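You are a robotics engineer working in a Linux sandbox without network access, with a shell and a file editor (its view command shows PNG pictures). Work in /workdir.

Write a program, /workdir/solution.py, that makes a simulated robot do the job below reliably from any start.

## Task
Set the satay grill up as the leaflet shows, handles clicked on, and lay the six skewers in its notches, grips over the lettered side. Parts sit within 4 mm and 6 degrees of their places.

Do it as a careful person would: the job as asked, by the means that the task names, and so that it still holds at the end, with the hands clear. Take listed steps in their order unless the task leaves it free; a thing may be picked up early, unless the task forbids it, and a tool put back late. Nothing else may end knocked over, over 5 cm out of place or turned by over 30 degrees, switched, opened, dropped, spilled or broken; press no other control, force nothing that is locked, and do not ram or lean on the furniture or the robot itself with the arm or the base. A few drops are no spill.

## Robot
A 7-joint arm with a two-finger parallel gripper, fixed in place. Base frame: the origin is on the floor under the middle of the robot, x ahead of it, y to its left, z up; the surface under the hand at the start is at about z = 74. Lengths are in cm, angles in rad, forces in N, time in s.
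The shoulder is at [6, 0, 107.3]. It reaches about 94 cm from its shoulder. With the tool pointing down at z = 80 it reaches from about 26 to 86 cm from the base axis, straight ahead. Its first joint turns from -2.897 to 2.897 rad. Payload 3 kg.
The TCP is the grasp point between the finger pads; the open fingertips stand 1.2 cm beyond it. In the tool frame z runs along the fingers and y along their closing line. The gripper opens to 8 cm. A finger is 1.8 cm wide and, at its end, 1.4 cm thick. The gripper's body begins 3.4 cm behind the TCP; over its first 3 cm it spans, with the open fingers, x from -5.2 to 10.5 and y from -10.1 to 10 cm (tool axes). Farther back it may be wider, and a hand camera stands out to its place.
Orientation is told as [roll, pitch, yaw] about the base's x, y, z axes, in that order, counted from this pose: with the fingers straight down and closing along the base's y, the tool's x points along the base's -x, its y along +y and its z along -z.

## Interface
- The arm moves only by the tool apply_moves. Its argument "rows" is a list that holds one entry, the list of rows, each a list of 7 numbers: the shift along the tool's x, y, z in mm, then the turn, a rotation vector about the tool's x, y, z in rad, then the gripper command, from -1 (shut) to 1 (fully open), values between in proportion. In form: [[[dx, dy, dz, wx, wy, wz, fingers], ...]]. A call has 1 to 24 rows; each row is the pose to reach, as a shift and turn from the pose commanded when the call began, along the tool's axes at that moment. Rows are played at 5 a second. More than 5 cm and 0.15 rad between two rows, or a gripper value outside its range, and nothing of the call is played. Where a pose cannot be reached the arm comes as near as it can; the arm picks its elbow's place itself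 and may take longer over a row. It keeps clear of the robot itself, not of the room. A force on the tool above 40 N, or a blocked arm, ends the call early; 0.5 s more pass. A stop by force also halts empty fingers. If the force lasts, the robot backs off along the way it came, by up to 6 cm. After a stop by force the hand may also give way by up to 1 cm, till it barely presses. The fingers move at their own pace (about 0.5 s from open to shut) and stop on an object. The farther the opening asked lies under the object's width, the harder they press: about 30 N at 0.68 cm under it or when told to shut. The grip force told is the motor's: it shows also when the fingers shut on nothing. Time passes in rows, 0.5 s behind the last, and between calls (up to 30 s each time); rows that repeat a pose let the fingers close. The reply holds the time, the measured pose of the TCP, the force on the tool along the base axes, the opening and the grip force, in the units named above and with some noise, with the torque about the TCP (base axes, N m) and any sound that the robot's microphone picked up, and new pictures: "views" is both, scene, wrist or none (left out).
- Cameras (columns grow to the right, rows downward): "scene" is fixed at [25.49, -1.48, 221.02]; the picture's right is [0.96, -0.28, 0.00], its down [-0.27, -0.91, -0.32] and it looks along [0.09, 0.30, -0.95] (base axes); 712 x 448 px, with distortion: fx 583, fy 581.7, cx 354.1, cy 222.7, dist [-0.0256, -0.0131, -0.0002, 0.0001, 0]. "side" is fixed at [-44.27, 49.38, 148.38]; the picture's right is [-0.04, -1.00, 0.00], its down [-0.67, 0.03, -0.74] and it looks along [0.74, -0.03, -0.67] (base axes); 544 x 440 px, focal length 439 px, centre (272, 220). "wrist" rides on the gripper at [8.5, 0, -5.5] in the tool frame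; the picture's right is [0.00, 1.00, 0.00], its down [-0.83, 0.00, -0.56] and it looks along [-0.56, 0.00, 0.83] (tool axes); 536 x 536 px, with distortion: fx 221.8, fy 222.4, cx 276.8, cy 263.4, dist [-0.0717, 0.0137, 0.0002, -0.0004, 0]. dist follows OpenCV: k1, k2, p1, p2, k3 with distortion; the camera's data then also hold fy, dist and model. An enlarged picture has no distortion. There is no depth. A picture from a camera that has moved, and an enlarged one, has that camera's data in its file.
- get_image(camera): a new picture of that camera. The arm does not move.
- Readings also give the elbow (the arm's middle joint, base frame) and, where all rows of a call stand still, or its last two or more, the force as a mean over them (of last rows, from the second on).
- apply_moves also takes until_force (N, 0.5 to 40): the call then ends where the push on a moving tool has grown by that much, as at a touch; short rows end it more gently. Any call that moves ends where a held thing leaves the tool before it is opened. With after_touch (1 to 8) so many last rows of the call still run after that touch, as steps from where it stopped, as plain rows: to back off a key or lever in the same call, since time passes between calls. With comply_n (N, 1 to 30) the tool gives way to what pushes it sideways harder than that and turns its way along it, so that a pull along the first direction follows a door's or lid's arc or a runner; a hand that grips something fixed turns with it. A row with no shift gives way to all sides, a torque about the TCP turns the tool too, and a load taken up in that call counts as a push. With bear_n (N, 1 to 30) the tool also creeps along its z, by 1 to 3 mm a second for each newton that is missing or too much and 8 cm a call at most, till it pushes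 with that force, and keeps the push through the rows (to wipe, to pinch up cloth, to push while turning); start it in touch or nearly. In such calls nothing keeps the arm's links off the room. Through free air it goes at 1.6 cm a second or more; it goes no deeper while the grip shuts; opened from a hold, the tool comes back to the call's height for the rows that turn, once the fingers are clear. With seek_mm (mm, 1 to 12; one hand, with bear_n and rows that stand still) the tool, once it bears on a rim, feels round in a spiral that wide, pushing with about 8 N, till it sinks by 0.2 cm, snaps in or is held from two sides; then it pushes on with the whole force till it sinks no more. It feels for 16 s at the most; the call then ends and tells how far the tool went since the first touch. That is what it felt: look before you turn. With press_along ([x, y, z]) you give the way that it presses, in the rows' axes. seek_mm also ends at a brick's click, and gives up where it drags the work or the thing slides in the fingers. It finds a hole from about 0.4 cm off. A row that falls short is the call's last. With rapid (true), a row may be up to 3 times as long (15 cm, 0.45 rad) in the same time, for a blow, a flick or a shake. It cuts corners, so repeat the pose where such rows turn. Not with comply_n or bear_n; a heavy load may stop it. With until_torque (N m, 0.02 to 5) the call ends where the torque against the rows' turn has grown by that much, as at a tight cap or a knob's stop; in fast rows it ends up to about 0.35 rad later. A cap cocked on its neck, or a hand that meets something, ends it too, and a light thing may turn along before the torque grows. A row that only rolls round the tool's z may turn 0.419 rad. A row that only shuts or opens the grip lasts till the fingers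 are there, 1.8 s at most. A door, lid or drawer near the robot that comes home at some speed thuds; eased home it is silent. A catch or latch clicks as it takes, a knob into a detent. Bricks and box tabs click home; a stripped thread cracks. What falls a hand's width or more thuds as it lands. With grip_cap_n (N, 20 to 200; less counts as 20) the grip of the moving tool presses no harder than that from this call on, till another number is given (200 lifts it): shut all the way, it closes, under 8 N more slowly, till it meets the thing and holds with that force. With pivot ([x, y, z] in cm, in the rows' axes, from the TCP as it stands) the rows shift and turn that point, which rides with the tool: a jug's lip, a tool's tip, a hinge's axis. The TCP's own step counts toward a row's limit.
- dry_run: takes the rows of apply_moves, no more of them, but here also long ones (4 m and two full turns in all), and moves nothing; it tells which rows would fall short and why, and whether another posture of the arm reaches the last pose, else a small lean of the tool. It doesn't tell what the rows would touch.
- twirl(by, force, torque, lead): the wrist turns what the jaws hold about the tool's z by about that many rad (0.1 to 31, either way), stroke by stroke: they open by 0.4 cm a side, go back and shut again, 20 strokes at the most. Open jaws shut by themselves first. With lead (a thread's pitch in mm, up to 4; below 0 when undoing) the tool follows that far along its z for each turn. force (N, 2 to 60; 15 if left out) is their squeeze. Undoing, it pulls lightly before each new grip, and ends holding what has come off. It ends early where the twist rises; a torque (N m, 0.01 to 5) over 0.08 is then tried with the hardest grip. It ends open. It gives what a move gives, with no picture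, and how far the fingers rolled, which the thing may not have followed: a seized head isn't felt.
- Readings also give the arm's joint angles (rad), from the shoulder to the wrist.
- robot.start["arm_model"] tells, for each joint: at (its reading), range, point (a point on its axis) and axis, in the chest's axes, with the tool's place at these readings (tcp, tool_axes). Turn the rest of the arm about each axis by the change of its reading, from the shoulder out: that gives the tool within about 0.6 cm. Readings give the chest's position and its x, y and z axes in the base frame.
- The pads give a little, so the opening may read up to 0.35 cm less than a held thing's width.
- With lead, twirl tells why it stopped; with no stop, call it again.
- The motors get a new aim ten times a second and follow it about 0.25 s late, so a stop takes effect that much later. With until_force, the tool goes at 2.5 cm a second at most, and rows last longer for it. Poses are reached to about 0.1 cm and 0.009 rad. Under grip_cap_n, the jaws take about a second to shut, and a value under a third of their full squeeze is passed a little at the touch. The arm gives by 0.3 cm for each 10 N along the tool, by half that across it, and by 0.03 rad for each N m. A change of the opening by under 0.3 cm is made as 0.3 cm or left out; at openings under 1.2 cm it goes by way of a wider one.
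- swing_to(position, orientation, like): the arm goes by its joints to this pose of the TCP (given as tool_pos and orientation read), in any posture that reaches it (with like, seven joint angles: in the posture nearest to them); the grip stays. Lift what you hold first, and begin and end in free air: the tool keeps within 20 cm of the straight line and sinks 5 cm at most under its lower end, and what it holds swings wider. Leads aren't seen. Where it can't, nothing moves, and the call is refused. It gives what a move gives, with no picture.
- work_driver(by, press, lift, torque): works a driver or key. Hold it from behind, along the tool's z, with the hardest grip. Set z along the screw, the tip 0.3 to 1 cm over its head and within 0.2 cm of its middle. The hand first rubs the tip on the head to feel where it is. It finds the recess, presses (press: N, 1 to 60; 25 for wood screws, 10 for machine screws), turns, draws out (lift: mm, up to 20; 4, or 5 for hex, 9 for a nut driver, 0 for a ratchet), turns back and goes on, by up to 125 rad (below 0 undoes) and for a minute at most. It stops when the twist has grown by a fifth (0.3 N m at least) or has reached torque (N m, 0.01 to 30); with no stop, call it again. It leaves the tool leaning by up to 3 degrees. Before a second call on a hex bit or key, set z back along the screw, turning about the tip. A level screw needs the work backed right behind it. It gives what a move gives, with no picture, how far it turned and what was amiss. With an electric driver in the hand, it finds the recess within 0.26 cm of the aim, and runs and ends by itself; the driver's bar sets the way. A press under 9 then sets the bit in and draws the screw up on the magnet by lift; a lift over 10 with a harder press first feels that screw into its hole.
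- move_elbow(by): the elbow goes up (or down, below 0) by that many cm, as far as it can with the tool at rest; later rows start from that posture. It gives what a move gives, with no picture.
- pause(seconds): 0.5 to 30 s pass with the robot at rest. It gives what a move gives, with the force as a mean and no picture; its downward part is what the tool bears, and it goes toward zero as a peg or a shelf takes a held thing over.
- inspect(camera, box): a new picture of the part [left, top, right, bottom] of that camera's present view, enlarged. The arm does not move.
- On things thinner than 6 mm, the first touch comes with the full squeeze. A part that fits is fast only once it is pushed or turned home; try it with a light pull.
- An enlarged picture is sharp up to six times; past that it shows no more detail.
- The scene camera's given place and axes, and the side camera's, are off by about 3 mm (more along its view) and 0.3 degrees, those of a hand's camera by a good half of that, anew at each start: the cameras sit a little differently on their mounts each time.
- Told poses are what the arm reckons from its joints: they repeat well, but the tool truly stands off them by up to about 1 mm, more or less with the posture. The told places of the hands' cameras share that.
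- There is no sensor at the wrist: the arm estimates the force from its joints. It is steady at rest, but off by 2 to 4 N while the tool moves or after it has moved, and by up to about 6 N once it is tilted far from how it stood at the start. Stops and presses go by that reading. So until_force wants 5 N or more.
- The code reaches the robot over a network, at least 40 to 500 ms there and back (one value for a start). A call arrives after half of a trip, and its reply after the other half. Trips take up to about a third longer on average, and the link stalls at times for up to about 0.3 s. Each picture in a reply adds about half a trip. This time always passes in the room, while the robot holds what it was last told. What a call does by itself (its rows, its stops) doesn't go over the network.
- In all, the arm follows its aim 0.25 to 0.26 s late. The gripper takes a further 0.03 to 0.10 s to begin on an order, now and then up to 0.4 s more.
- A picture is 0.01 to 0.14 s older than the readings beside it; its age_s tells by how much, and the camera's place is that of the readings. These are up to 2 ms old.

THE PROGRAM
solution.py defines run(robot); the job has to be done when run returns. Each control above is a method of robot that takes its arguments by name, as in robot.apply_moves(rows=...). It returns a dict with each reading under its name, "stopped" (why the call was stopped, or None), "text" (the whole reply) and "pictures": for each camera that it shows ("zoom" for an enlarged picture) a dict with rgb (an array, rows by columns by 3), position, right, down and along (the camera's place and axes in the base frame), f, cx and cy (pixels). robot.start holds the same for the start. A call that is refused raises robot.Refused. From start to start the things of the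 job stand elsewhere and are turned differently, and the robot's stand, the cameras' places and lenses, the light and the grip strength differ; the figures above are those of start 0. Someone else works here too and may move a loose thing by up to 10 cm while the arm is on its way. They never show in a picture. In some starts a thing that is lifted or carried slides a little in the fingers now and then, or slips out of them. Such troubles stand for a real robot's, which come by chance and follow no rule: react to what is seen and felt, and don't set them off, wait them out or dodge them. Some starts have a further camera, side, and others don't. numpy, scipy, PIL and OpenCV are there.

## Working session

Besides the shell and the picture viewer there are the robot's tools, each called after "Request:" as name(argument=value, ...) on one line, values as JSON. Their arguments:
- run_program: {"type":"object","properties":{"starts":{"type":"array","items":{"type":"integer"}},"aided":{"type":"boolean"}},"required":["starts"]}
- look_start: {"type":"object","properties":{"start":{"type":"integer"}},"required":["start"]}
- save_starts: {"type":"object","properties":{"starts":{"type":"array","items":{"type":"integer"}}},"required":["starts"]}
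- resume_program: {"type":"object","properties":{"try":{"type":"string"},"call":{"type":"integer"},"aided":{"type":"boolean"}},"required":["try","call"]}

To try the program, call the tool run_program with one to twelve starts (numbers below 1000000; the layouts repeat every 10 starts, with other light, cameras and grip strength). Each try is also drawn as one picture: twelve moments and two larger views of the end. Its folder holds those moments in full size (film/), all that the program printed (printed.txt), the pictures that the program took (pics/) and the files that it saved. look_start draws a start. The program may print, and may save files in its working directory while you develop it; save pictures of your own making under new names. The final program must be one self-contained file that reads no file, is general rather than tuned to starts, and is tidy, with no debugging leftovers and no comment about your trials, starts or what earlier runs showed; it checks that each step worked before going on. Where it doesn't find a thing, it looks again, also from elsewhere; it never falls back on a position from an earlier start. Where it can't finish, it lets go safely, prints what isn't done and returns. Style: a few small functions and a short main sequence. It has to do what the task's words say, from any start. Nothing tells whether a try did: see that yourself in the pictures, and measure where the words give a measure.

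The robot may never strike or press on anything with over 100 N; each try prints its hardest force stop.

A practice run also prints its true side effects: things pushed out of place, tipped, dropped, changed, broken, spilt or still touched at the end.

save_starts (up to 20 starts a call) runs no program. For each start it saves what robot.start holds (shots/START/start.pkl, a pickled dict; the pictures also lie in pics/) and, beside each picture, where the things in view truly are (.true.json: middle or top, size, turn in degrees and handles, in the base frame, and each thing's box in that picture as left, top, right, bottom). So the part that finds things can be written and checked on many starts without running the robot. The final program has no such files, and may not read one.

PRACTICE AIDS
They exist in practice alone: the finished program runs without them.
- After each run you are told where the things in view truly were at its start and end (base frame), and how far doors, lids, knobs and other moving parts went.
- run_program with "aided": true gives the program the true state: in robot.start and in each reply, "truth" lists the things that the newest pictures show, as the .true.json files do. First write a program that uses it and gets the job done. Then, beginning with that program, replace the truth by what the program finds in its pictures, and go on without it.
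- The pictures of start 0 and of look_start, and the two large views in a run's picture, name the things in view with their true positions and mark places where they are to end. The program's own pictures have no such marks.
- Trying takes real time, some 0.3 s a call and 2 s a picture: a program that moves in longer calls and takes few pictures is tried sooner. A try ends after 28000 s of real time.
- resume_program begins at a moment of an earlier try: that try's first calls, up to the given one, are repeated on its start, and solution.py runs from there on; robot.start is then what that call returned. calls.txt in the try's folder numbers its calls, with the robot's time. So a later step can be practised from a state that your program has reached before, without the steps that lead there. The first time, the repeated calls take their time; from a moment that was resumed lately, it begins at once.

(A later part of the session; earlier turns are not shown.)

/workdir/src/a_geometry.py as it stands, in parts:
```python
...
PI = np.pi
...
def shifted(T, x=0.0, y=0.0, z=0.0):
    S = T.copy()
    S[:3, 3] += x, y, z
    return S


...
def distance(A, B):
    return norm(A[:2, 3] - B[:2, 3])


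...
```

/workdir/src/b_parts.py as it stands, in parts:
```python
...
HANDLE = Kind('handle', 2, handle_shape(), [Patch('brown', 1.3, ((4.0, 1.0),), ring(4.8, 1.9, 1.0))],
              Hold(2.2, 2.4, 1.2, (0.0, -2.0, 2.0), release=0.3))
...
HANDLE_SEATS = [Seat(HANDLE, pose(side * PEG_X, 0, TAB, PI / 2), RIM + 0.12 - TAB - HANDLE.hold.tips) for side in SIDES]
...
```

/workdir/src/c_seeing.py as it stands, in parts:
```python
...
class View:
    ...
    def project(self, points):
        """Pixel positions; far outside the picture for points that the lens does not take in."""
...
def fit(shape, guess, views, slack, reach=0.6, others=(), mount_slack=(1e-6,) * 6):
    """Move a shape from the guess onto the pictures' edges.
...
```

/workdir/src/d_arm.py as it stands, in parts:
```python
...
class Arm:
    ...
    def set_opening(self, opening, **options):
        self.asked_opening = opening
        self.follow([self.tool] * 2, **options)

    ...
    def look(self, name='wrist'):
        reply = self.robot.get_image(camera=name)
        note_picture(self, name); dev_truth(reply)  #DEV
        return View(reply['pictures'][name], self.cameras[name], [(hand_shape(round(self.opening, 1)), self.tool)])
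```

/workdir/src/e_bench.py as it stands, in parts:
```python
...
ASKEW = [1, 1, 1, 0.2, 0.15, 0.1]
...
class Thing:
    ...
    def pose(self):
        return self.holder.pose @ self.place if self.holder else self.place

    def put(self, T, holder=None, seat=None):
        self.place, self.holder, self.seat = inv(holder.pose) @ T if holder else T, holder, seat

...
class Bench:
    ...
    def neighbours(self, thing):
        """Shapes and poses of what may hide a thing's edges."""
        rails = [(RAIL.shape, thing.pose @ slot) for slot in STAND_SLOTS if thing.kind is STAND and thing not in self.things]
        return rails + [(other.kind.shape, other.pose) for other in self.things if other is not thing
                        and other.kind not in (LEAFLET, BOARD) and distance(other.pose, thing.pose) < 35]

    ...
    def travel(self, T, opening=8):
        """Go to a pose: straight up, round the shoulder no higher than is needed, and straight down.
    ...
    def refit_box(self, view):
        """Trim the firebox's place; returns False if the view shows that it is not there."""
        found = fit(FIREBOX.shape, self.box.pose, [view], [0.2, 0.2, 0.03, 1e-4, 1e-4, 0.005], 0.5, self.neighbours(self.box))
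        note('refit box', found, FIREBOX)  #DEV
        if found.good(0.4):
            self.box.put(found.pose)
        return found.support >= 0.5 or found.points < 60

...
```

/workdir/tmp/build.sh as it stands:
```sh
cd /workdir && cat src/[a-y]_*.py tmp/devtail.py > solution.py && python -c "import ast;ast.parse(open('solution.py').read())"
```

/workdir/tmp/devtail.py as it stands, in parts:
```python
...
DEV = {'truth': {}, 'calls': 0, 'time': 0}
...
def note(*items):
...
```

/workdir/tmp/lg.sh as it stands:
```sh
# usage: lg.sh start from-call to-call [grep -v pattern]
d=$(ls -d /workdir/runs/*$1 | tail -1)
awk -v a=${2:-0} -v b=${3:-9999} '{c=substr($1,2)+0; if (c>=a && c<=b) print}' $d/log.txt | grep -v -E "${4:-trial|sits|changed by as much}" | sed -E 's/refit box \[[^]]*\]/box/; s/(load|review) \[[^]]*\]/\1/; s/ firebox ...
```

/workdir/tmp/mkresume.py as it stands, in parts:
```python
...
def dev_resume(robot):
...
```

```bash
cd /workdir; W=230 sh tmp/lg.sh 046_start20 100 192 | grep -v "finds" | head -70; echo; W=230 sh tmp/lg.sh 046_start26 30 66 | grep -v finds
```

```text
[101] locate [-5.03 65.78 74.13 1.56 -0.34 0.12] s=1.00 n=134 err=[0.2 0. 0.1 -0.4] handle
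[104] pinch handle -0.007 2.150 36.800
[106] FORCED DROP handle [11.85 63.57 81.53 -168.87 0.03 -179.74]
[107] TROUBLE the arm was stopped on its way (None)
[115] seen [8.62 64.45 77.51 6.36 -0.1 -0.04] s=0.98 n=340 err=[0. 0. 0.1 -0.6] handle
[115] PLAN handle [8.62 64.45 77.51 6.36 -0.1 -0.04] grip [0. 0. 2.4 0. 0. 0.] 3.800 None
[119] locate [8.61 64.46 77.52 6.34 -0.1 -0.05] s=0.97 n=165 err=[0. 0. 0.1 -0.7] handle
[121] locate [8.7 64.48 77.53 6.4 -0.09 -0.01] s=0.92 n=134 err=[0.1 0. 0.1 -0.6] handle
[127] pinch handle -0.017 2.150 36.700
[139] locate [3.18 55.77 74.11 92.41 0. 0.02] s=1.00 n=100 err=[-0.1 0. 0.1 -0.6] handle
[139] holes -1 0.090 0.024
[142] locate [3.36 55.85 74.1 92.62 0. -0.01] s=1.00 n=100 err=[-0.1 -0.2 0.1 -0.4] handle
[142] holes 1 0.070 -0.029
[142] PLAN handle [3.36 55.85 74.1 92.62 0. -0.01] grip [0. 0. 2.4 0. 0. 0.] 3.800 None
[144] locate [3.24 55.85 74.11 92.56 0.01 -0.01] s=1.00 n=166 err=[0. 0. 0.1 -0.4] handle
[146] locate [3.26 55.9 74.11 92.67 0.02 0.04] s=1.00 n=134 err=[0. -0.1 0.1 -0.3] handle
[150] pinch handle 0.010 2.150 37.200
[153] load s=0.98 n=76 err=[0. -0.1 0.1 0.] handle moved [0.01 -0.04 0.01 0.04 -0.02 0.01]
[153] box s=0.86 n=84 err=[0.1 0.1 0.1 -0.3]
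[155] load s=0.97 n=76 err=[0.1 -0.1 0.2 -0.4] handle moved [-0.01 0. 0. -0.03 0.01 0.01]
[155] box s=1.00 n=63 err=[0.1 0.1 0.1 -0.3]
[160] load s=1.00 n=76 err=[0.1 0. 0.1 -0.4] handle moved [0.01 0.02 0. -0.01 0. 0.]
[160] box s=0.92 n=39 err=[0.1 0.2 0.2 -0.3]
[160] lowered 0.031
[166] reply stopped in row 3: the force on the tool passed its limit at 40 N (the readings are from after the stop) at [51.01 29.61 85.5 -136.4 0.11 -179.6] off [0.05 0.43 0.06 0. 0. 0.] F [1.2, -1.2, 2.0]
[166] press False 1.285 [1.2, -1.2, 2.0]
[170] reply at [51.08 28.99 85.5 -136.4 0.4 179.89] off [0.49 -0.02 -0.01 0. -0.01 -0.] F [5.1, 0.4, 7.9]
[170] press False 1.285 [5.1, 0.4, 7.9]
[171] TROUBLE a handle does not click on
[178] RUMMAGED [51.09 30.13 81.91 44.16 0.2 -2.69] s=0.88 n=164 err=[0. 0. 0.1 0.2] tilt=4 handle
[178] resting [51.09 30.13 74.11 44.16 0. 0.] s=0.00 n=118 err=[0. 0. -7.7 0.2] tilt=4 handle
[178] PLAN handle [51.09 30.13 81.91 44.16 0.2 -2.69] grip [0. 0. 2.4 0. 0. 0.] 3.800 None
[180] locate [51.15 30.2 81.9 44.21 0.23 -2.72] s=0.99 n=91 err=[0. 0. 0.1 0.2] tilt=4 handle
[182] locate [51.18 30.15 81.91 43.94 0.2 -2.79] s=0.99 n=91 err=[0. -0.1 0.1 -0.1] tilt=4 handle
[188] pinch handle 0.035 2.570 36.800
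[189] TROUBLE the handle was not caught
[189] PLAN handle [51.18 30.15 81.91 43.94 0.2 -2.79] grip [0. 0. 2.4 0. 0. 0.] 3.800 None
[192] locate [51.14 30.18 81.9 44. 0.23 -2.81] s=0.99 n=90 err=[0. 0. 0.1 0.] tilt=2 handle

[30] locate [10.5 44.08 74.02 156.6 0.06 -0.22] s=1.00 n=102 err=[0.1 0.1 0. -0.4] handle
[33] pinch handle -0.097 2.120 37.000
[35] FORCED DROP handle [12.27 45.25 81.33 -35.38 -0.06 -179.73]
[36] TROUBLE the arm was stopped on its way (None)
[44] seen [12.32 47.07 74.03 134.61 0.02 -0.01] s=0.99 n=319 err=[-0.4 -3.4 0. -22.4] handle
[44] PLAN handle [12.32 47.07 74.03 134.61 0.02 -0.01] grip [0. 0. 2.4 0. 0. 0.] 3.800 None
[47] locate [12.26 47.07 74.03 134.62 0.01 -0.01] s=1.00 n=163 err=[-0.4 -3.4 0. -22.4] handle
[49] locate [12.24 47.03 74.04 134.86 0.01 0.06] s=1.00 n=134 err=[-0.4 -3.3 0. -22.1] handle
[52] reply stopped in row 1: the force on the tool passed its limit at 40 N (the readings are from after the stop) at [12.25 46.96 76.41 -45.01 -0.17 179.77] off [0.02 0.01 -0.01 0. 0. 0.] F [0.2, -1.1, -1.8]
[52] pinch handle -0.042 2.100 37.000
[61] locate [6.9 59.96 73.98 89.02 0. 0.03] s=1.00 n=100 err=[0. -0.2 0. 0.] tilt=180 handle
[61] holes -1 0.029 2.388
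[64] locate [7.16 59.97 73.99 89.18 0. 0.] s=0.99 n=100 err=[0. 0.1 0. 0.2] tilt=180 handle
[64] holes 1 0.054 2.023
[64] TIP -1
```

```bash
cd /workdir; cat tmp/pics.py; awk '{print substr($0,1,20)}' runs/046_start20/looks.txt | tail -32 | tr '\n' ' '
```

```text
# usage: pics.py start gamma call call ...   (wrist pictures of a run, brightened)
exec(open('/workdir/tmp/dev.py').read())
L=Looks(sys.argv[1]); ims=[]
for c in map(int,sys.argv[3:]):
    im=draw(L[c],[],gamma=float(sys.argv[2])); cv2.putText(im,str(c),(5,20),0,0.6,(0,255,255),2); ims.append(im[:460])
sheet(ims,min(3,len(ims)))
[75, "wrist", 3.96,  [77, "wrist", 3.96,  [85, "wrist", 2.15,  [87, "wrist", 2.15,  [90, "wrist", 2.15,  [99, "wrist", 3.99,  [101, "wrist", 3.99, [111, "wrist", 7.99, [113, "wrist", 7.99, [115, "wrist", 7.99, [119, "wrist", 3.99, [121, "wrist", 3.99, [139, "wrist", 7.99, [142, "wrist", 7.99, [144, "wrist", 3.99, [146, "wrist", 3.99, [153, "wrist", 2.15, [155, "wrist", 2.15, [160, "wrist", 2.15, [174, "wrist", 7.99, [176, "wrist", 7.99, [178, "wrist", 7.99, [180, "wrist", 3.99, [182, "wrist", 3.99, [192, "wrist", 4.09, [194, "wrist", 4.09, [204, "wrist", 4.09, [206, "wrist", 4.09, [216, "wrist", 4.06, [218, "wrist", 4.06, [228, "wrist", 4.09, [230, "wrist", 4.09, 
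```

```bash
cd /workdir; python tmp/pics.py 046_start20 0.6 153 155 160 178 180 182; sed -n '158,172p' runs/046_start20/calls.txt | cut -c1-260; grep -h -E "^\[(1[56][0-9]|170) " runs/046_start20/log.txt | cut -c1-330 | tail -12
```

```text
158 255.4 s apply_moves
159 257.0 s apply_moves
160 257.1 s get_image
161 258.4 s apply_moves
162 259.6 s apply_moves
163 260.8 s apply_moves
164 261.7 s apply_moves
165 264.7 s apply_moves
166 273.2 s apply_moves
167 274.4 s apply_moves
168 275.5 s apply_moves
169 278.6 s apply_moves
170 295.5 s apply_moves
171 296.7 s apply_moves
172 297.6 s apply_moves
[155 253s] refit box [39.97 41.09 74.14 -46.34 0. 0.] s=1.00 n=63 err=[0.1 0.1 0.1 -0.3] firebox
[160 257s] trial [51.17 29.33 83.1 43.6 -0.02 0.02] s=1.00 n=76
[160 257s] load [51.17 29.33 83.1 43.6 -0.02 0.02] s=1.00 n=76 err=[0.1 0. 0.1 -0.4] handle moved [0.01 0.02 0. -0.01 0. 0.]
[160 257s] refit box [40. 41.12 74.16 -46.35 0. 0.] s=0.92 n=39 err=[0.1 0.2 0.2 -0.3] firebox
[160 257s] lowered 0.031
[160 257s] sits [-0.06 0.06 0.01] [0.02 -0.02 -0.06]
[165 265s] reply stopped in row 12: the force on the tool changed by as much as was asked; the commanded pose now lies on the row's line, as far along as the tool got at [51.34 29.33 85.56 -136.4 0.11 -179.83] off [-0.07 -0.06 -2.55 0. -0. 0.] F [1.3, -1.0, 4.0] q [0.61 0.33 -0.04 2.26 0.02 0.55 -0.2]
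[166 273s] reply stopped in row 3: the force on the tool passed its limit at 40 N (the readings are from after the stop); the commanded pose is now the measured one at [51.01 29.61 85.5 -136.4 0.11 -179.6] off [0.05 0.43 0.06 0. 0. 0.] F [1.2, -1.2, 2.0] q [0.61 0.33 -0.03 2.27 0.01 0.55 -0.18]
[166 273s] press False 1.285 [1.2, -1.2, 2.0]
[169 279s] reply stopped in row 12: the force on the tool changed by as much as was asked; the commanded pose now lies on the row's line, as far along as the tool got at [51.42 29.34 85.49 -136.4 0.06 179.83] off [-0.13 -0.11 -2.48 -0. -0. -0.] F [2.1, 0.1, 4.4] q [0.59 0.33 -0.02 2.26 0.02 0.55 -0.2]
[170 296s] reply at [51.08 28.99 85.5 -136.4 0.4 179.89] off [0.49 -0.02 -0.01 0. -0.01 -0.] F [5.1, 0.4, 7.9] q [0.58 0.32 -0.01 2.28 0.01 0.54 -0.2]
[170 296s] press False 1.285 [5.1, 0.4, 7.9]
```

View /workdir/tmp/a.png

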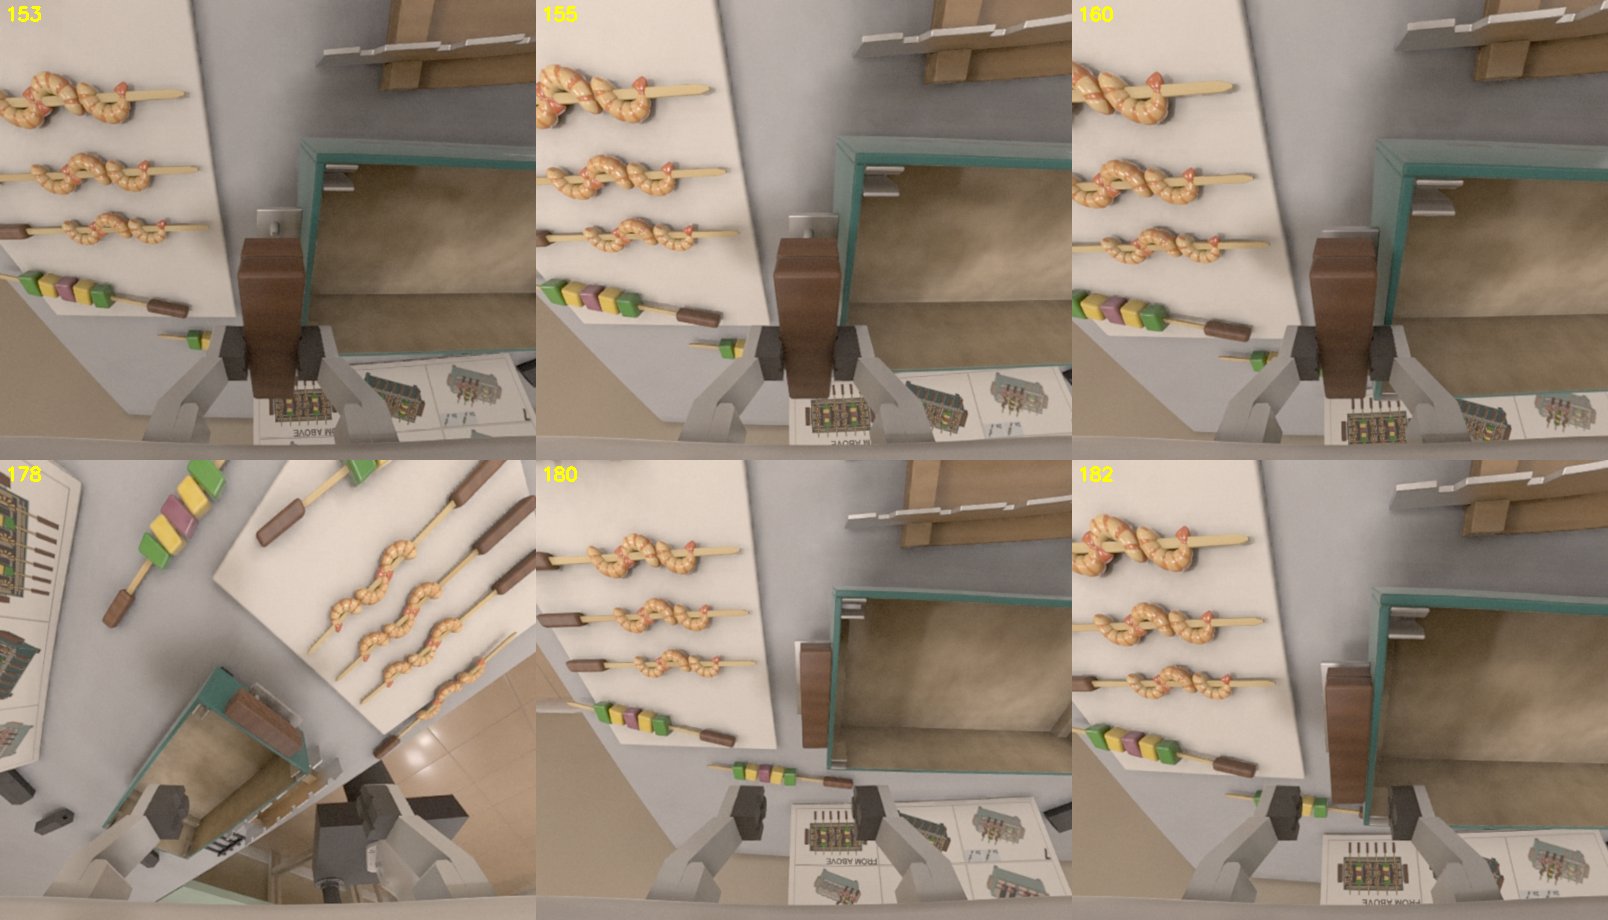

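```bash
cd /workdir; for d in runs/03[5-9]_start* runs/04[0-6]_start*; do [ -f $d/log.txt ] || continue; python - "$d" <<'EOF'
import sys,re
d=sys.argv[1]; L=open(d+'/log.txt').read().split('\n')
out=[]
for i,l in enumerate(L):
    m=re.match(r'\[(\d+) \d+s\] press (\w+) (\S+)',l)
    if m:
        c=int(m.group(1))
        prev=[x for x in L[max(0,i-12):i] if 'lowered' in x]
        pc=int(re.match(r'\[(\d+)',prev[-1]).group(1)) if prev else -1
        if m.group(2)!='True' or c-pc!=5: out.append(f'{m.group(2)}@{c}(+{c-pc})')
        else: out.append('.')
print(d[5:], ' '.join(out)) if any(o!='.' for o in out) else print('ok',len(out))
EOF
done | sort | uniq -c
```

```text
      1 040_start95 False@70(+6) False@74(+10)
      1 046_start20 . False@166(+6) False@170(+10)
     13 ok 0
      1 ok 1
     41 ok 2
```

```bash
cd /workdir; cat tmp/mkresume.py; cat tmp/dev.py; cat src/c_seeing.py
```

```text
# usage: mkresume.py run_start look_call experiment.py : solution.py = build + state at that look + experiment
exec(open('/workdir/tmp/dev.py').read())
L=Looks(sys.argv[1]); r=L.rows[L.calls.index(int(sys.argv[2]))]; b,v=replay(L,r[0])
first=[q[6] for q in L.rows if q[6] and len(q[6]['things'])>10][0]
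table=[c[:2].round(1).tolist() for n,P,h in first['things'] if h is None for c in apply(np.array(P),KINDS[n].shape.solids[0].corners)]
home=[P for n,P,h in first['things'] if n=='rail stand'][0]
st=dict(r[6],mount=r[5] if r[1]=='wrist' else None,greys={n:[g.tolist() for g in c.greys[:7]] for n,c in L.cams.items()},table=table,home=home,shoulder=b.arm.shoulder.tolist(),calls=r[0])
os.system('sh /workdir/tmp/build.sh')
open('/workdir/solution.py','a').write('\nSTATE='+repr(st)+'''
def dev_resume(robot):
    class R: start = dict(robot.start, pictures={'wrist': 0, 'scene': 0}, arm_model={'point': [0, 0]}, **{'chest position': STATE['shoulder']})
    b = Bench(R); b.arm.robot = robot; b.arm.reply = robot.pause(seconds=0.5); b.missing = []; dev_start(robot, b)
    K = {k.name: k for k in (FIREBOX, LEAFLET, BOARD, STAND, GRATE, HANDLE, LOG, RAIL, FALLEN_RAIL, SHRIMP, VEGETABLE)}
    b.things = [Thing(K[n], np.array(P)) for n, P, h in STATE['things']]
    for t, (n, P, h) in zip(b.things, STATE['things']):
        t.holder = None if h is None else b.things[h]
        t.home = np.array(STATE['home']) if t.kind is STAND else t.place
        if h == 0: t.seat = min((s for s in SEATS if s.kind is t.kind), key=lambda s: distance(s.place, t.place))
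    b.box = b.things[0]; b.centre = np.array(STATE['centre']); b.table = STATE['table']
    b.arm.cameras['wrist'].mount = np.array(STATE['mount'])
    for n, g in STATE['greys'].items(): b.arm.cameras[n].greys = [np.array(x) for x in g]
    return b
'''+open(sys.argv[3]).read())
import sys,json,pickle,glob,time
for _f in sorted(glob.glob('/workdir/src/[a-y]_*.py')): exec(compile(open(_f).read(),_f,'exec'))
np.set_printoptions(precision=2,suppress=True,linewidth=170)
def toolpose(pos,ori):
    T=np.eye(4); T[:3,:3]=Rotation.from_euler('xyz',ori).as_matrix()@np.diag([-1.,1,-1]); T[:3,3]=pos; return T
def oldview(run,name,cam,opening=8.0):
    d=pickle.load(open(f'/workdir/runs/{run}/{name}.pkl','rb'))
    return View(d['pic'],cam,[(hand_shape(opening),toolpose(d['tool_pos'],d['orientation']))])
def six(T):
    r=Rotation.from_matrix(T[:3,:3]).as_euler('xyz',degrees=True); return np.r_[T[:3,3],r[::-1]]
def draw(view,items,scale=1,others=(),gamma=0.7):
    im=(255*(view.picture['rgb'][:,:,::-1]/255.)**gamma).astype(np.uint8)
    im=cv2.resize(im,None,fx=scale,fy=scale,interpolation=cv2.INTER_CUBIC)
    for shape,T in items:
        P,_,_,_=shape.outline(T,view.eye,[*view.hidden,*others])
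        for u,v in (view.project(P)+0.5)*scale-0.5:
            if u>-100: cv2.circle(im,(int(round(u*16)),int(round(v*16))),14,(0,0,255),-1,cv2.LINE_AA,4)
    return im
def sheet(ims,cols,out='/workdir/tmp/a.png'):
    H=max(i.shape[0] for i in ims); W=max(i.shape[1] for i in ims); rows=(len(ims)+cols-1)//cols
    M=np.zeros((rows*H,cols*W,3),np.uint8)
    for k,i in enumerate(ims): M[k//cols*H:k//cols*H+i.shape[0],k%cols*W:k%cols*W+i.shape[1]]=i
    cv2.imwrite(out,M)
def residuals(shape,T,V,reach=0.3,sym=(1,1,0),least=12,others=()):
    R={}
    for v in V:
        lever,off,st,px=edge_candidates(v,shape,T,reach,others)
        if not len(px): continue
        P,al,out,m=shape.outline(T,v.eye,[*v.hidden,*others]); s=v.sees(P,6); P=apply(inv(T),P[s]); out=out[s]@T[:3,:3]; al=al[s]@T[:3,:3]
        b=(st*np.exp(-0.5*(off/(0.8*reach))**2)).argmax(1); r=off[np.arange(len(b)),b]; ok=st[np.arange(len(b)),b]>0.3
        core=shape.samples[np.argmin(norm(P[:,None]-shape.samples[None,:,:3],axis=2),axis=1),:3]
        for p,o,a,x in zip(core[ok],out[ok],al[ok],r[ok]):
            k=np.abs(a).argmax(); sg=np.where(np.array(sym)>0,np.sign(p),1)
            if abs(a[k])<0.99: continue
            key=('xyz'[k],)+tuple(np.round(np.delete(p*sg,k),2).tolist())
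            R.setdefault(key,[]).append(np.r_[np.delete(o*sg,k),x])
    for k,v in sorted(R.items()):
        v=np.array(v)
        if len(v)>least: print('   ',k,len(v),'move',np.linalg.solve(v[:,:2].T@v[:,:2]+0.3*np.eye(2),v[:,:2].T@v[:,2]),'n',v[:,:2].mean(0),'r',v[:,2].mean().round(3))
def vortho(view,T,u,v,w,ur,vr,s=40,gamma=0.6):
    us=np.arange(ur[0],ur[1],1/s); vs=np.arange(vr[1],vr[0],-1/s); X=np.zeros((len(vs),len(us),3))+w
    X[...,u]=us[None]; X[...,v]=vs[:,None]
    im=cv2.remap(view.picture['rgb'][:,:,::-1].copy(),view.project(apply(T,X)).astype(np.float32),None,cv2.INTER_CUBIC)
    im=(255*(im/255.)**gamma).astype(np.uint8)
    for a in range(int(np.ceil(ur[0])),int(ur[1])+1):
        if s<20 and a%5: continue
        for b in range(int(np.ceil(vr[0])),int(vr[1])+1):
          if s>=20 or b%5==0: cv2.drawMarker(im,(int(round((a-ur[0])*s)),int(round((vr[1]-b)*s))),(0,0,255),cv2.MARKER_CROSS,5)
        cv2.putText(im,str(a),(int((a-ur[0])*s)-6,12),0,0.4,(0,255,255),1)
    for b in range(int(np.ceil(vr[0])),int(vr[1])+1): cv2.putText(im,str(b),(0,int((vr[1]-b)*s)+4),0,0.4,(0,255,255),1)
    return im
def shot(s,c):
    d=pickle.load(open(f'/workdir/shots/{s}/start.pkl','rb'))
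    return View(d['pictures'][c],Camera(),[(hand_shape(8.0),toolpose(d['tool_pos'],d['orientation']))])
def truth(s):
    T={}
    for c in ('scene','wrist','side'):
        for t in json.load(open(f'/workdir/shots/{s}/pics/000_{c}.true.json'))['things']: T[(t['name'],tuple(t['centre']))]=t
    return list(T.values())
def true_poses(tr):
    out=[]
    for t in tr:
        n=t['name']; x,y,z=t['centre']; a=t['yaw']*DEG
        if 'firebox' in n: out.append((FIREBOX,pose(x,y,74,a)))
        elif 'grate' in n: out.append((GRATE,pose(x,y,z-2.25,a+PI/2)))
        elif 'log' in n: out.append((LOG,pose(x,y,z-1.7,a+PI/2)))
        elif 'handle' in n: out.append((HANDLE,pose(x,y,z-1.2,a+PI/2)))
        elif 'rail' in n: out.append((RAIL,pose(x,y,z-1.8,a)))
        elif 'skewer' in n: out.append((SHRIMP if 'shrimp' in n else VEGETABLE,pose(x,y,z,a+PI/2)@pose(2.4)))
    r=[T for k,T in out if k is RAIL]
    if len(r)==2: out.append((STAND,pose(*(r[0][:2,3]+r[1][:2,3])/2,74,heading(r[0]))))
    return out
exec(open('/workdir/tmp/devtail.py').read()); DEV['offline']=True
import os
def rundir(name): return sorted(glob.glob(f'/workdir/runs/{name}' if '_' in str(name) else f'/workdir/runs/*_start{name}'))[-1]
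def load_pic(f):
    d=json.load(open(f[:-4]+'.json')); d['rgb']=cv2.imread(f)[:,:,::-1].copy(); return d
class Looks:
    """views of a run by call number"""
    def __init__(s,name):
        s.dir=rundir(name); s.rows=[json.loads(l) for l in open(s.dir+'/looks.txt')]
        s.files=sorted((f for f in glob.glob(s.dir+'/pics/*.png') if not os.path.basename(f).startswith('000')),key=lambda f:int(os.path.basename(f).split('_')[0]))
        if not glob.glob(s.dir+'/pics/000*'): s.files=[f for f in s.files if os.path.basename(f).split('_')[0]!=os.path.basename(s.files[0]).split('_')[0]]
        s.truths=dict(json.loads(l) for l in open(s.dir+'/truths.txt')) if os.path.exists(s.dir+'/truths.txt') else {}
        s.cams={'wrist':Camera(),'scene':Camera()}; s.calls=[r[0] for r in s.rows]
        for r in s.rows: s.cams[r[1]].mount=np.array(r[5])
        for c in s.calls[:12]: s[c]
        if os.path.exists(s.dir+'/truth.json'): DEV['truth']=json.load(open(s.dir+'/truth.json'))
    def __getitem__(s,call):
        i=s.calls.index(call); r=s.rows[i]
        v=View(load_pic(s.files[i]),s.cams[r[1]],[(hand_shape(round(r[2],1)),np.array(r[3]))]); v.name=r[1]; v.tool=np.array(r[3]); v.opening=r[2]; return v
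class FakeRobot:
    start=pickle.load(open('/workdir/shots/0/start.pkl','rb'))
def fake_bench(B):
    b=Bench(FakeRobot); b.missing=[]; b.box=Thing(FIREBOX,B); b.things=[b.box]; b.centre=B[:3,3].copy(); return b
def logged(name,key):
    import re
    for l in open(rundir(name)+'/log.txt'):
        if key in l:
            x,y,z,a,p,r=map(float,re.search(r'\[([^\]]*)\]',l.split(key)[1]).group(1).split()); yield int(l[1:].split()[0]),pose(x,y,z,a*DEG,p*DEG,r*DEG)
KINDS={k.name:k for k in (FIREBOX,LEAFLET,BOARD,STAND,GRATE,HANDLE,LOG,RAIL,FALLEN_RAIL,SHRIMP,VEGETABLE)}
def replay(L,call):
    """bench as it was at a look, with arm.look giving that picture"""
    r=L.rows[L.calls.index(call)]; st=r[6]; b=Bench(FakeRobot); v=L[call]
    b.things=[Thing(KINDS[n],np.array(P)) for n,P,h in st['things']]
    for t,(n,P,h) in zip(b.things,st['things']): t.holder=None if h is None else b.things[h]
    b.box=b.things[0]; b.centre=np.array(st['centre']); b.arm.cameras=L.cams
    if st['held'] is not None: b.held=b.things[st['held']]; b.grip=np.array(st['grip'])
    T=v.tool; b.arm.reply=dict(tool_pos=T[:3,3],orientation=Rotation.from_matrix((T@DOWN)[:3,:3]).as_euler('xyz'),opening=v.opening)
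    b.arm.look=lambda name='wrist': v
    b.table=[c[:2] for t in b.things for c in apply(t.pose,t.kind.shape.solids[0].corners)]
    DEV['truth']=L.truths.get(call,DEV['truth']); DEV['calls']=call
    return b,v
def drawfit(view,shape,T,others=(),gamma=0.6,scale=1):
    im=draw(view,[],scale=scale,gamma=gamma)
    P,_,_,_=shape.outline(T,view.eye,[*view.hidden,*others]); P=P[view.sees(P,6)]
    lever,off,st,px=edge_candidates(view,shape,T,0.15,others)
    s=ramp((st*(np.abs(off)<(1.2*px+0.04)[:,None])).max(axis=1),0.15,0.45)
    for (u,v),k in zip((view.project(P)+0.5)*scale-0.5,s): cv2.circle(im,(int(round(u*16)),int(round(v*16))),20,(0,int(255*k),int(255*(1-k))),-1,cv2.LINE_AA,4)
    return im


# ---------------------------------------------------------------- pictures

def ramp(value, low, high):
    return np.clip((value - low) / (high - low), 0, 1)


def likeness(material, colour):
    """How well colours (log brightness, log red/green, log green/blue) suit a material, 0 to 1."""
    _, red, yellow = np.moveaxis(colour, -1, 0)
    if material == 'teal':
        return ramp(-red, 0.06, 0.2) * ramp(yellow, 0.5, 0.3)
    if material == 'brown':
        return ramp(red - 0.5 * yellow, 0.06, 0.14)
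    if material == 'bamboo':
        return ramp(yellow - 0.7 * red, 0.08, 0.2) * ramp(red, -0.1, 0)
    if material == 'wood':
        return ramp(red, 0.05, 0.12) * ramp(yellow, 0.11, 0.2)
    if material == 'green':
        return ramp(-red, 0.08, 0.2) * ramp(yellow, 0.25, 0.45)
    if material == 'orange':
        return ramp(red, 0.1, 0.2) * ramp(yellow, 0.15, 0.3) * ramp(yellow - 2.5 * red, 0.1, -0.1)
    if material == 'food':
        return ramp(np.hypot(red, yellow), 0.18, 0.32)
    return ramp(np.hypot(red, yellow), 0.2, 0.1)


@dataclass
class Camera:
    """What has been learnt about a camera: the error of its told pose, and its colour cast."""
    mount: np.ndarray = field(default_factory=lambda: np.eye(4))
    greys: list = field(default_factory=list)

    @property
    def cast(self):
        return np.r_[0, np.median(self.greys[:7], axis=0)]


class View:
    """A picture with its geometry; `hidden` lists (shape, pose) of what rides in front of the lens."""

    def __init__(self, picture, camera, hidden=()):
        self.picture, self.camera, self.hidden = picture, camera, list(hidden)
        axes = np.column_stack([picture['right'], picture['down'], picture['along']])
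        self.told = step_pose(np.r_[picture['position'], Rotation.from_matrix(axes).as_rotvec()])
        rgb = picture['rgb'].astype(np.float32) + 4
        red, green, blue = cv2.split(np.log(cv2.GaussianBlur(rgb, (0, 0), 0.8)))
        self.image = cv2.merge([np.log(cv2.GaussianBlur(rgb.mean(axis=2), (0, 0), 0.6)), red - green, green - blue])
        camera.greys.append(np.percentile(self.image[::4, ::4, 1:], 20, axis=(0, 1)))

    @property
    def frame(self):
        return self.told @ self.camera.mount

    @property
    def eye(self):
        return self.frame[:3, 3]

    def project(self, points):
        """Pixel positions; far outside the picture for points that the lens does not take in."""
        local = apply(inv(self.frame), points)
        depth = np.maximum(local[..., 2], 1e-3)
        x, y = np.clip(local[..., 0] / depth, -2, 2), np.clip(local[..., 1] / depth, -2, 2)
        k1, k2, p1, p2, k3 = self.picture.get('dist', np.zeros(5))
        r2 = x * x + y * y
        gain = 1 + r2 * (k1 + r2 * (k2 + r2 * k3))
        u = self.picture['f'] * (x * gain + 2 * p1 * x * y + p2 * (r2 + 2 * x * x)) + self.picture['cx']
        v = self.picture.get('fy', self.picture['f']) * (y * gain + p1 * (r2 + 2 * y * y) + 2 * p2 * x * y) + self.picture['cy']
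        return np.where(((r2 < 3.5) & (depth > 1))[..., None], np.stack([u, v], -1) - 0.5, -1000.0)

    def sees(self, points, margin=3):
        pixel = self.project(points)
        return ((pixel > margin) & (pixel < np.array(self.image.shape[1::-1]) - 1 - margin)).all(axis=-1)

    def clear_to(self, point, others):
        """Whether nothing that is known stands between the lens and a point."""
        return all(shape.entries(T, self.eye, [point]).min() > 1 for shape, T in [*self.hidden, *others])

    def colours(self, points):
        """The colours at a two-dimensional array of points."""
        pixel = self.project(points).astype(np.float32)
        return cv2.remap(self.image, pixel, None, cv2.INTER_LINEAR, borderMode=cv2.BORDER_REPLICATE) - self.camera.cast


# ---------------------------------------------------------------- spotting things

CELL = 0.4


class Chart:
    """A view redrawn as seen from straight above, over a square about a centre."""

    def __init__(self, view, centre, half):
        self.view, self.layers = view, {}
        steps = np.arange(-half, half, CELL)
        self.grid = np.stack([*np.meshgrid(centre[0] + steps, centre[1] + steps), np.full((len(steps),) * 2, centre[2])], -1)

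    def layer(self, material, z):
        """How much each cell at that height looks like the material."""
        if (material, z) not in self.layers:
            points = self.grid + [0, 0, z]
            colour = self.view.colours(points).astype(np.float32)
            window = np.ones((int((13 if material == 'black' else 6.2) / CELL) | 1,) * 2)
            darkness = cv2.morphologyEx(colour[..., 0], cv2.MORPH_BLACKHAT, window)
            if material == 'ink':
                suits = ramp(darkness, 0.1, 0.35)
            elif material == 'white':
                backdrop = colour[..., 0] + darkness
                suits = ramp(backdrop - cv2.blur(backdrop, window.shape), 0, 0.05)
            elif material == 'black':
                suits = ramp(darkness, 0.4, 0.85) * ramp(np.hypot(colour[..., 1], colour[..., 2]), 0.3, 0.18)
            elif material == 'brown':
                suits = ramp(darkness, 0.15, 0.35) * likeness('brown', colour)
            else:
                suits = likeness(material, colour)
            self.layers[material, z] = (suits * self.view.sees(points)).astype(np.float32)
        return self.layers[material, z]

    def spot(self, kind, least=0.3):
        """The places that look like this kind of thing, as (score, pose), best first."""
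        best, best_yaw = np.zeros((2, *self.grid.shape[:2]))
        turns = int(kind.period * min(np.ptp(kind.shape.corners[:, :2], axis=0).max(), 22) / 1.4)
        for yaw in np.arange(turns) * kind.period / turns:
            scores = [cv2.filter2D(self.layer(patch.material, patch.z), -1, stencil(patch, yaw))
                      for patch in kind.patches]
            score = np.prod(np.maximum(scores, 0.03), axis=0) ** (1 / len(scores))
            best_yaw[score > best], best = yaw, np.maximum(best, score)
        peaks = np.nonzero((best > least) & (best == ndimage.maximum_filter(best, int(4 / CELL))))
        spots = [(score, pose(*point + [0, 0, kind.rest], yaw))
                 for score, point, yaw in zip(best[peaks], self.grid[peaks], best_yaw[peaks])]
        return sorted(spots, key=lambda spot: -spot[0])


@lru_cache(2048)
def stencil(patch, yaw):
    """The filter that takes the mean inside a turned patch less the mean outside it."""
    size = max(np.hypot(max(np.abs(span(x))), max(np.abs(span(y)))) for x, y in patch.inside + patch.outside)
    steps = CELL * np.arange(-int(size / CELL) - 1, int(size / CELL) + 2)
    turned = (steps[None] + 1j * steps[:, None]) * np.exp(-1j * yaw)

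    def within(value, extent):
        low, high = span(extent)
        return ramp(np.minimum(value - low, high - value), -CELL / 2, CELL / 2)

    def mean(rectangles):
        cover = sum(within(turned.real, x) * within(turned.imag, y) for x, y in rectangles)
        return cover / max(np.sum(cover), 1)

    return (mean(patch.inside) - 1.8 * mean(patch.outside)).astype(np.float32)


# ---------------------------------------------------------------- fitting shapes to edges

NOISE, FAINT = 4, 0.07


def edge_candidates(view, shape, T, reach, others):
    """For each outline point: how a step of the part or camera moves it, and the edges found across it."""
    point, along, out, material = shape.outline(T, view.eye, [*view.hidden, *others])
    seen = view.sees(point, 6)
    point, along, out, material = point[seen], along[seen], out[seen], material[seen]
    if len(point) == 0:
        return np.zeros((0, 12)), np.zeros((0, 41)), np.zeros((0, 41)), np.zeros(0)
    pixel = 0.02 / norm(view.project(point + 0.02 * out) - view.project(point), axis=1)
    stride = np.maximum(0.7 * pixel, reach / 20)[:, None]
    offset = stride * np.arange(-23, 24)
    line = point[:, None] + offset[..., None] * out[:, None]
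    taps = np.array([view.colours(line + k * along[:, None]) for k in (-0.24, -0.12, 0, 0.12, 0.24)])
    colour = taps.mean(axis=0)
    change, noise = (norm((c[:, 2:] - c[:, :-2]) * [1, 1.2, 1], axis=2) for c in (colour, (taps[:2] - taps[3:]).sum(axis=0) / 4))
    before, middle, after = change[:, 1:-3], change[:, 2:-2], change[:, 3:-1]
    peak = (middle >= before) & (middle > after)
    offset = offset[:, 3:-3] + peak * stride * 0.5 * (after - before) / np.maximum(2 * middle - before - after, 1e-6)
    faint = np.clip(NOISE * np.median(noise, axis=1, keepdims=True), FAINT, 0.25)
    strength = peak * middle ** 2 / (middle ** 2 + faint ** 2)
    for name in set(material):
        own = colour[material == name]
        strength[material == name] *= np.maximum(*(edge_likeness(name, own[:, k:k - 6], own[:, 6:]) for k in (0, 1)))
    levers = []
    for frame, sign in ((T, 1), (view.frame, -1)):
        normal = sign * out @ frame[:3, :3]
        levers += [normal, np.cross(apply(inv(frame), point), normal)]
    return np.hstack(levers), offset, strength, pixel


def edge_likeness(material, inside, outside):
    """How well the colours on the two sides of an edge suit the material, 0 to 1."""
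    brighter = ramp(outside[..., 0] - inside[..., 0], 0.05, 0.35)
    if material in ('steel', 'sheet', 'paper', 'white'):
        return 1
    if material == 'black':
        return brighter * (0.4 + 0.6 * likeness('plain', inside))
    if material == 'charcoal':
        return (0.7 + 0.3 * brighter) * (0.3 + 0.7 * likeness('plain', inside))
    if material == 'crease':
        return 0.3 + 0.7 * likeness('plain', inside) * likeness('plain', outside)
    return likeness(material, inside) * (1 - 0.7 * likeness(material, outside))


def vote(lever, offset, strength, slack, reach):
    """The step within reach that brings the most outline points onto edges, found by sampling round the best so far."""
    dice = np.random.default_rng(0).normal(size=(6, 500, 6))
    stride, rows = (offset[:, -1] - offset[:, 0]) / 40, np.arange(len(lever))
    spread = np.minimum(slack, 0.5 * reach / np.sqrt((lever ** 2).mean(axis=0) + 1e-9))
    merit = ndimage.gaussian_filter1d(ndimage.maximum_filter1d(strength, 3), 1.2, mode='constant')
    best = np.zeros((1, 6))
    for throw, width in zip(dice, (1, 0.7, 0.5, 0.3, 0.2, 0.1)):
        steps = np.vstack([best, np.resize(best, throw.shape) + throw * spread * width])
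        columns = np.clip(np.round(steps @ lever.T / stride).astype(int) + 20, 0, 40)
        score = merit[rows, columns].mean(axis=1) - 0.008 * ((steps / slack) ** 2).sum(axis=1)
        best = steps[np.argsort(-score)[:25]]
    return best[0]


@dataclass
class Fit:
    pose: np.ndarray
    support: float
    points: int

    def good(self, support=0.5, points=20):
        return self.support >= support and self.points >= points

    def merit(self, enough=300):
        return self.support ** 2 * min(self.points, enough)


def fit(shape, guess, views, slack, reach=0.6, others=(), mount_slack=(1e-6,) * 6):
    """Move a shape from the guess onto the pictures' edges.

    The slack says how far each of the six freedoms (in the shape's axes) is likely to be off.
    With mount_slack the camera's mount is corrected along with it.
    """
    T, camera = guess, views[0].camera
    mount = camera.mount
    stiffness = 1 / np.r_[slack, mount_slack] ** 2
    for reach in (reach, reach / 2, min(reach / 4, 0.2)):
        found = [edge_candidates(view, shape, T, reach, others) for view in views]
        lever, offset, strength, pixel = (np.concatenate(column) for column in zip(*found))
        if len(pixel) < 8:
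            return Fit(guess, 0.0, len(pixel))
        drift = np.r_[step_between(guess, T), step_between(mount, camera.mount)]
        step, rows = np.zeros(12), np.arange(len(pixel))
        if T is guess:
            step[:6] = vote(lever[:, :6], offset, strength, slack, reach)
        for share in (0.25, 0.2, 0.15, 0.15):
            window = np.hypot(share * reach, 1.2 * pixel)
            score = strength * np.exp(-0.5 * ((offset - (lever @ step)[:, None]) / window[:, None]) ** 2)
            best = score.argmax(axis=1)
            weight = score[rows, best] / (pixel ** 2 + 0.06 ** 2) * min(1, 40 * len(views) / len(pixel))
            step = np.linalg.solve((lever.T * weight) @ lever + np.diag(stiffness),
                                   lever.T @ (weight * offset[rows, best]) - stiffness * drift)
        T = T @ step_pose(step[:6])
        camera.mount = camera.mount @ step_pose(step[6:])
    near = np.abs(offset - (lever @ step)[:, None]) < (1.2 * pixel + 0.04)[:, None]
    return Fit(T, float(ramp((strength * near).max(axis=1), 0.15, 0.45).mean()), len(pixel))


def fit_sparingly(shape, guess, views, trials, others):
    """Fit with each (slack, reach) in turn; a freer fit counts only where it is clearly better."""
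    best = None
    for slack, reach in trials:
        found = fit(shape, guess, views, slack, reach, others)
        note('   trial', found)  #DEV
        if not best or found.good(max(best.support + 0.18, 0.5), 0.7 * best.points):
            best = found
        if best.good(0.82):
            break
    return best
```

```bash
cd /workdir; cat > tmp/x7.py <<'EOF'
def run(robot):
    bench = dev_resume(robot); arm = bench.arm
    handle = bench.things[STATE['held']]; seat = min(HANDLE_SEATS, key=lambda s: distance(bench.box.pose @ s.place, arm.tool))
    goal = bench.box.pose @ seat.place
    handle.put(shifted(goal, z=1.4))
    T0 = arm.tool; note('tool', T0, 'goal', goal)
    arm.asked_opening = 8
    for T in (T0, shifted(T0, z=3), shifted(T0, z=3) @ pose(yaw=PI/2) @ pose(3), shifted(T0, z=3) @ pose(yaw=-PI/2) @ pose(3)):
        try: bench.travel(T)
        except Trouble as t: note(t); continue
        arm.set_opening(8)
        view = arm.look()
        bench.refit_box(view)
        found = fit(HANDLE.shape, handle.pose, [view], ASKEW, 1.0, bench.neighbours(handle))
        note('handle', found, HANDLE, 'off', inv(bench.box.pose @ seat.place) @ found.pose)
        u, v = view.project(goal[:3, 3] + [0, 0, 1.5])
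        robot.inspect(camera='wrist', box=[int(max(u - 90, 0)), int(max(v - 90, 0)), int(min(u + 90, 536)), int(min(v + 90, 536))])
    print([t for t in DEV['truth'] if 'handle' in t['name'] or 'firebox' in t['name']])
    print(open('log.txt').read()[-3000:])
EOF
python tmp/mkresume.py 046_start20 160 tmp/x7.py
```

```text
(no output)
```

Request:
resume_program(try="046_start20", call=162, aided=true)

```text
start 20: the program ran to its end; ended at 279 s after 18 calls; force stops 0; side effects: none; picture: runs/047_start20/film.png
truly, at the start (base frame, cm): grill firebox middle [39.8, 41.1, 79.1], turned -46.0 degrees; fire grate middle [20.2, 57.0, 76.2], turned 46.0 degrees; charcoal log middle [9.3, 65.1, 75.7], turned 103.0 degrees; charcoal log middle [36.2, 80.6, 75.7], turned 87.0 degrees; charcoal log middle [12.3, 75.1, 75.7], turned -147.0 degrees; charcoal log middle [23.5, 80.1, 75.7], turned 25.0 degrees; notched rail middle [27.5, 29.0, 76.3], turned -41.0 degrees; notched rail middle [30.3, 32.3, 76.3], turned -41.0 degrees; shrimp skewer middle [47.5, 7.2, 75.4], turned -123.0 degrees; vegetable skewer middle [72.4, 19.7, 75.6], turned -150.0 degrees; shrimp skewer middle [56.6, 9.7, 75.5], turned 45.0 degrees; shrimp skewer middle [60.2, 13.3, 75.5], turned 45.0 degrees; vegetable skewer middle [67.7, 38.6, 74.8], turned -143.0 degrees; shrimp skewer middle [63.8, 16.9, 75.5], turned 45.0 degrees; grill handle middle [-5.2, 65.8, 75.2], turned -88.0 degrees; grill handle middle [3.4, 53.8, 75.2], turned 150.0 degrees
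truly, at the end (base frame, cm): grill firebox middle [39.8, 41.1, 79.1], turned -46.0 degrees; fire grate middle [18.6, 51.8, 76.2], turned 46.0 degrees; charcoal log middle [9.3, 65.4, 75.7], turned 105.0 degrees; charcoal log middle [36.2, 80.6, 75.7], turned 87.0 degrees; charcoal log middle [12.3, 75.1, 75.7], turned -147.0 degrees; charcoal log middle [23.5, 80.1, 75.7], turned 25.0 degrees; notched rail middle [27.5, 29.0, 76.3], turned -41.0 degrees; notched rail middle [30.3, 32.3, 76.3], turned -41.0 degrees; shrimp skewer middle [47.5, 7.2, 75.4], turned -123.0 degrees; vegetable skewer middle [72.4, 19.7, 75.6], turned -150.0 degrees; shrimp skewer middle [56.6, 9.7, 75.5], turned 45.0 degrees; shrimp skewer middle [60.2, 13.3, 75.5], turned 45.0 degrees; vegetable skewer middle [67.7, 38.6, 74.8], turned -143.0 degrees; shrimp skewer middle [63.8, 16.9, 75.5], turned 45.0 degrees; grill handle middle [51.0, 29.4, 83.0], turned -46.0 degrees; grill handle middle [28.4, 52.8, 81.7], turned 135.0 degrees
[{'name': 'grill firebox', 'centre': [39.8, 41.1, 79.1], 'size': [35.0, 14.6, 10.2], 'yaw': -46.0, 'tilt': 0, 'foot_top_z': [74.0, 84.2]}, {'name': 'grill handle', 'centre': [51.0, 29.4, 83.0], 'size': [2.2, 8.4, 2.4], 'yaw': -46.0, 'tilt': 1, 'foot_top_z': [81.8, 84.2]}, {'name': 'grill handle', 'centre': [28.4, 52.8, 81.7], 'size': [2.2, 8.4, 2.4], 'yaw': 135.0, 'tilt': 0, 'foot_top_z': [80.5, 82.9]}]
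[0 0s] tool [51.12 29.35 87.67 -136.4 -0.11 179.77] goal [51.22 29.29 80.59 43.66 0. 0.]
[2 262s] refit box [39.92 41.13 74.16 -46.27 0. 0.] s=0.92 n=66 err=[0.1 0.1 0.2 -0.3] firebox
[2 262s] handle [50.93 29.36 82.05 43.68 1.63 1.74] s=0.94 n=134 err=[-0.1 0. 0.2 -0.3] tilt=1 handle off [-0.18 0.19 1.44 -0.05 1.63 1.74]
[6 265s] refit box [39.89 41.12 74.16 -46.25 0. 0.] s=0.95 n=96 err=[0. 0.1 0.2 -0.2] firebox
[6 265s] handle [50.94 29.27 82.16 43.49 3.45 -0.59] s=0.99 n=166 err=[-0.1 0. 0.4 -0.5] tilt=1 handle off [-0.22 0.1 1.55 -0.26 3.45 -0.59]
[9 270s] refit box [39.88 41.1 74.15 -46.14 0. 0.] s=1.00 n=155 err=[0.1 0.1 0.2 -0.1] firebox
[9 270s] handle [51.02 29.24 81.87 43.6 0.06 1.91] s=0.86 n=54 err=[-0.1 -0.1 0.1 -0.4] tilt=1 handle off [-0.18 0.03 1.27 -0.25 0.06 1.91]
[13 278s] refit box [39.8 41.11 74.13 -46.03 0. 0.] s=0.89 n=158 err=[0. 0. 0.1 0.] firebox
[13 278s] handle [51.12 29.15 82.14 43.03 -0.57 -5.77] s=0.91 n=100 err=[-0.1 -0.3 0.3 -1.] tilt=1 handle off [-0.16 -0.17 1.56 -0.94 -0.57 -5.77]
```

```bash
cd /workdir; ls runs/047_start20/pics | tail -20; python - <<'EOF'
import cv2,glob,numpy as np
fs=sorted(glob.glob('/workdir/runs/047_start20/pics/*zoom*.png'))[-4:]
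ims=[cv2.resize(cv2.imread(f),(600,600)) for f in fs]
ims=[(255*(i/255.)**0.6).astype(np.uint8) for i in ims]
cv2.imwrite('/workdir/tmp/a.png',np.vstack([np.hstack(ims[:2]),np.hstack(ims[2:])]))
EOF
```

```text
192_wrist.json
192_wrist.png
193_zoom.json
193_zoom.png
198_wrist.json
198_wrist.png
199_zoom.json
199_zoom.png
202_wrist.json
202_wrist.png
203_zoom.json
203_zoom.png
207_wrist.json
207_wrist.png
208_zoom.json
208_zoom.png
```

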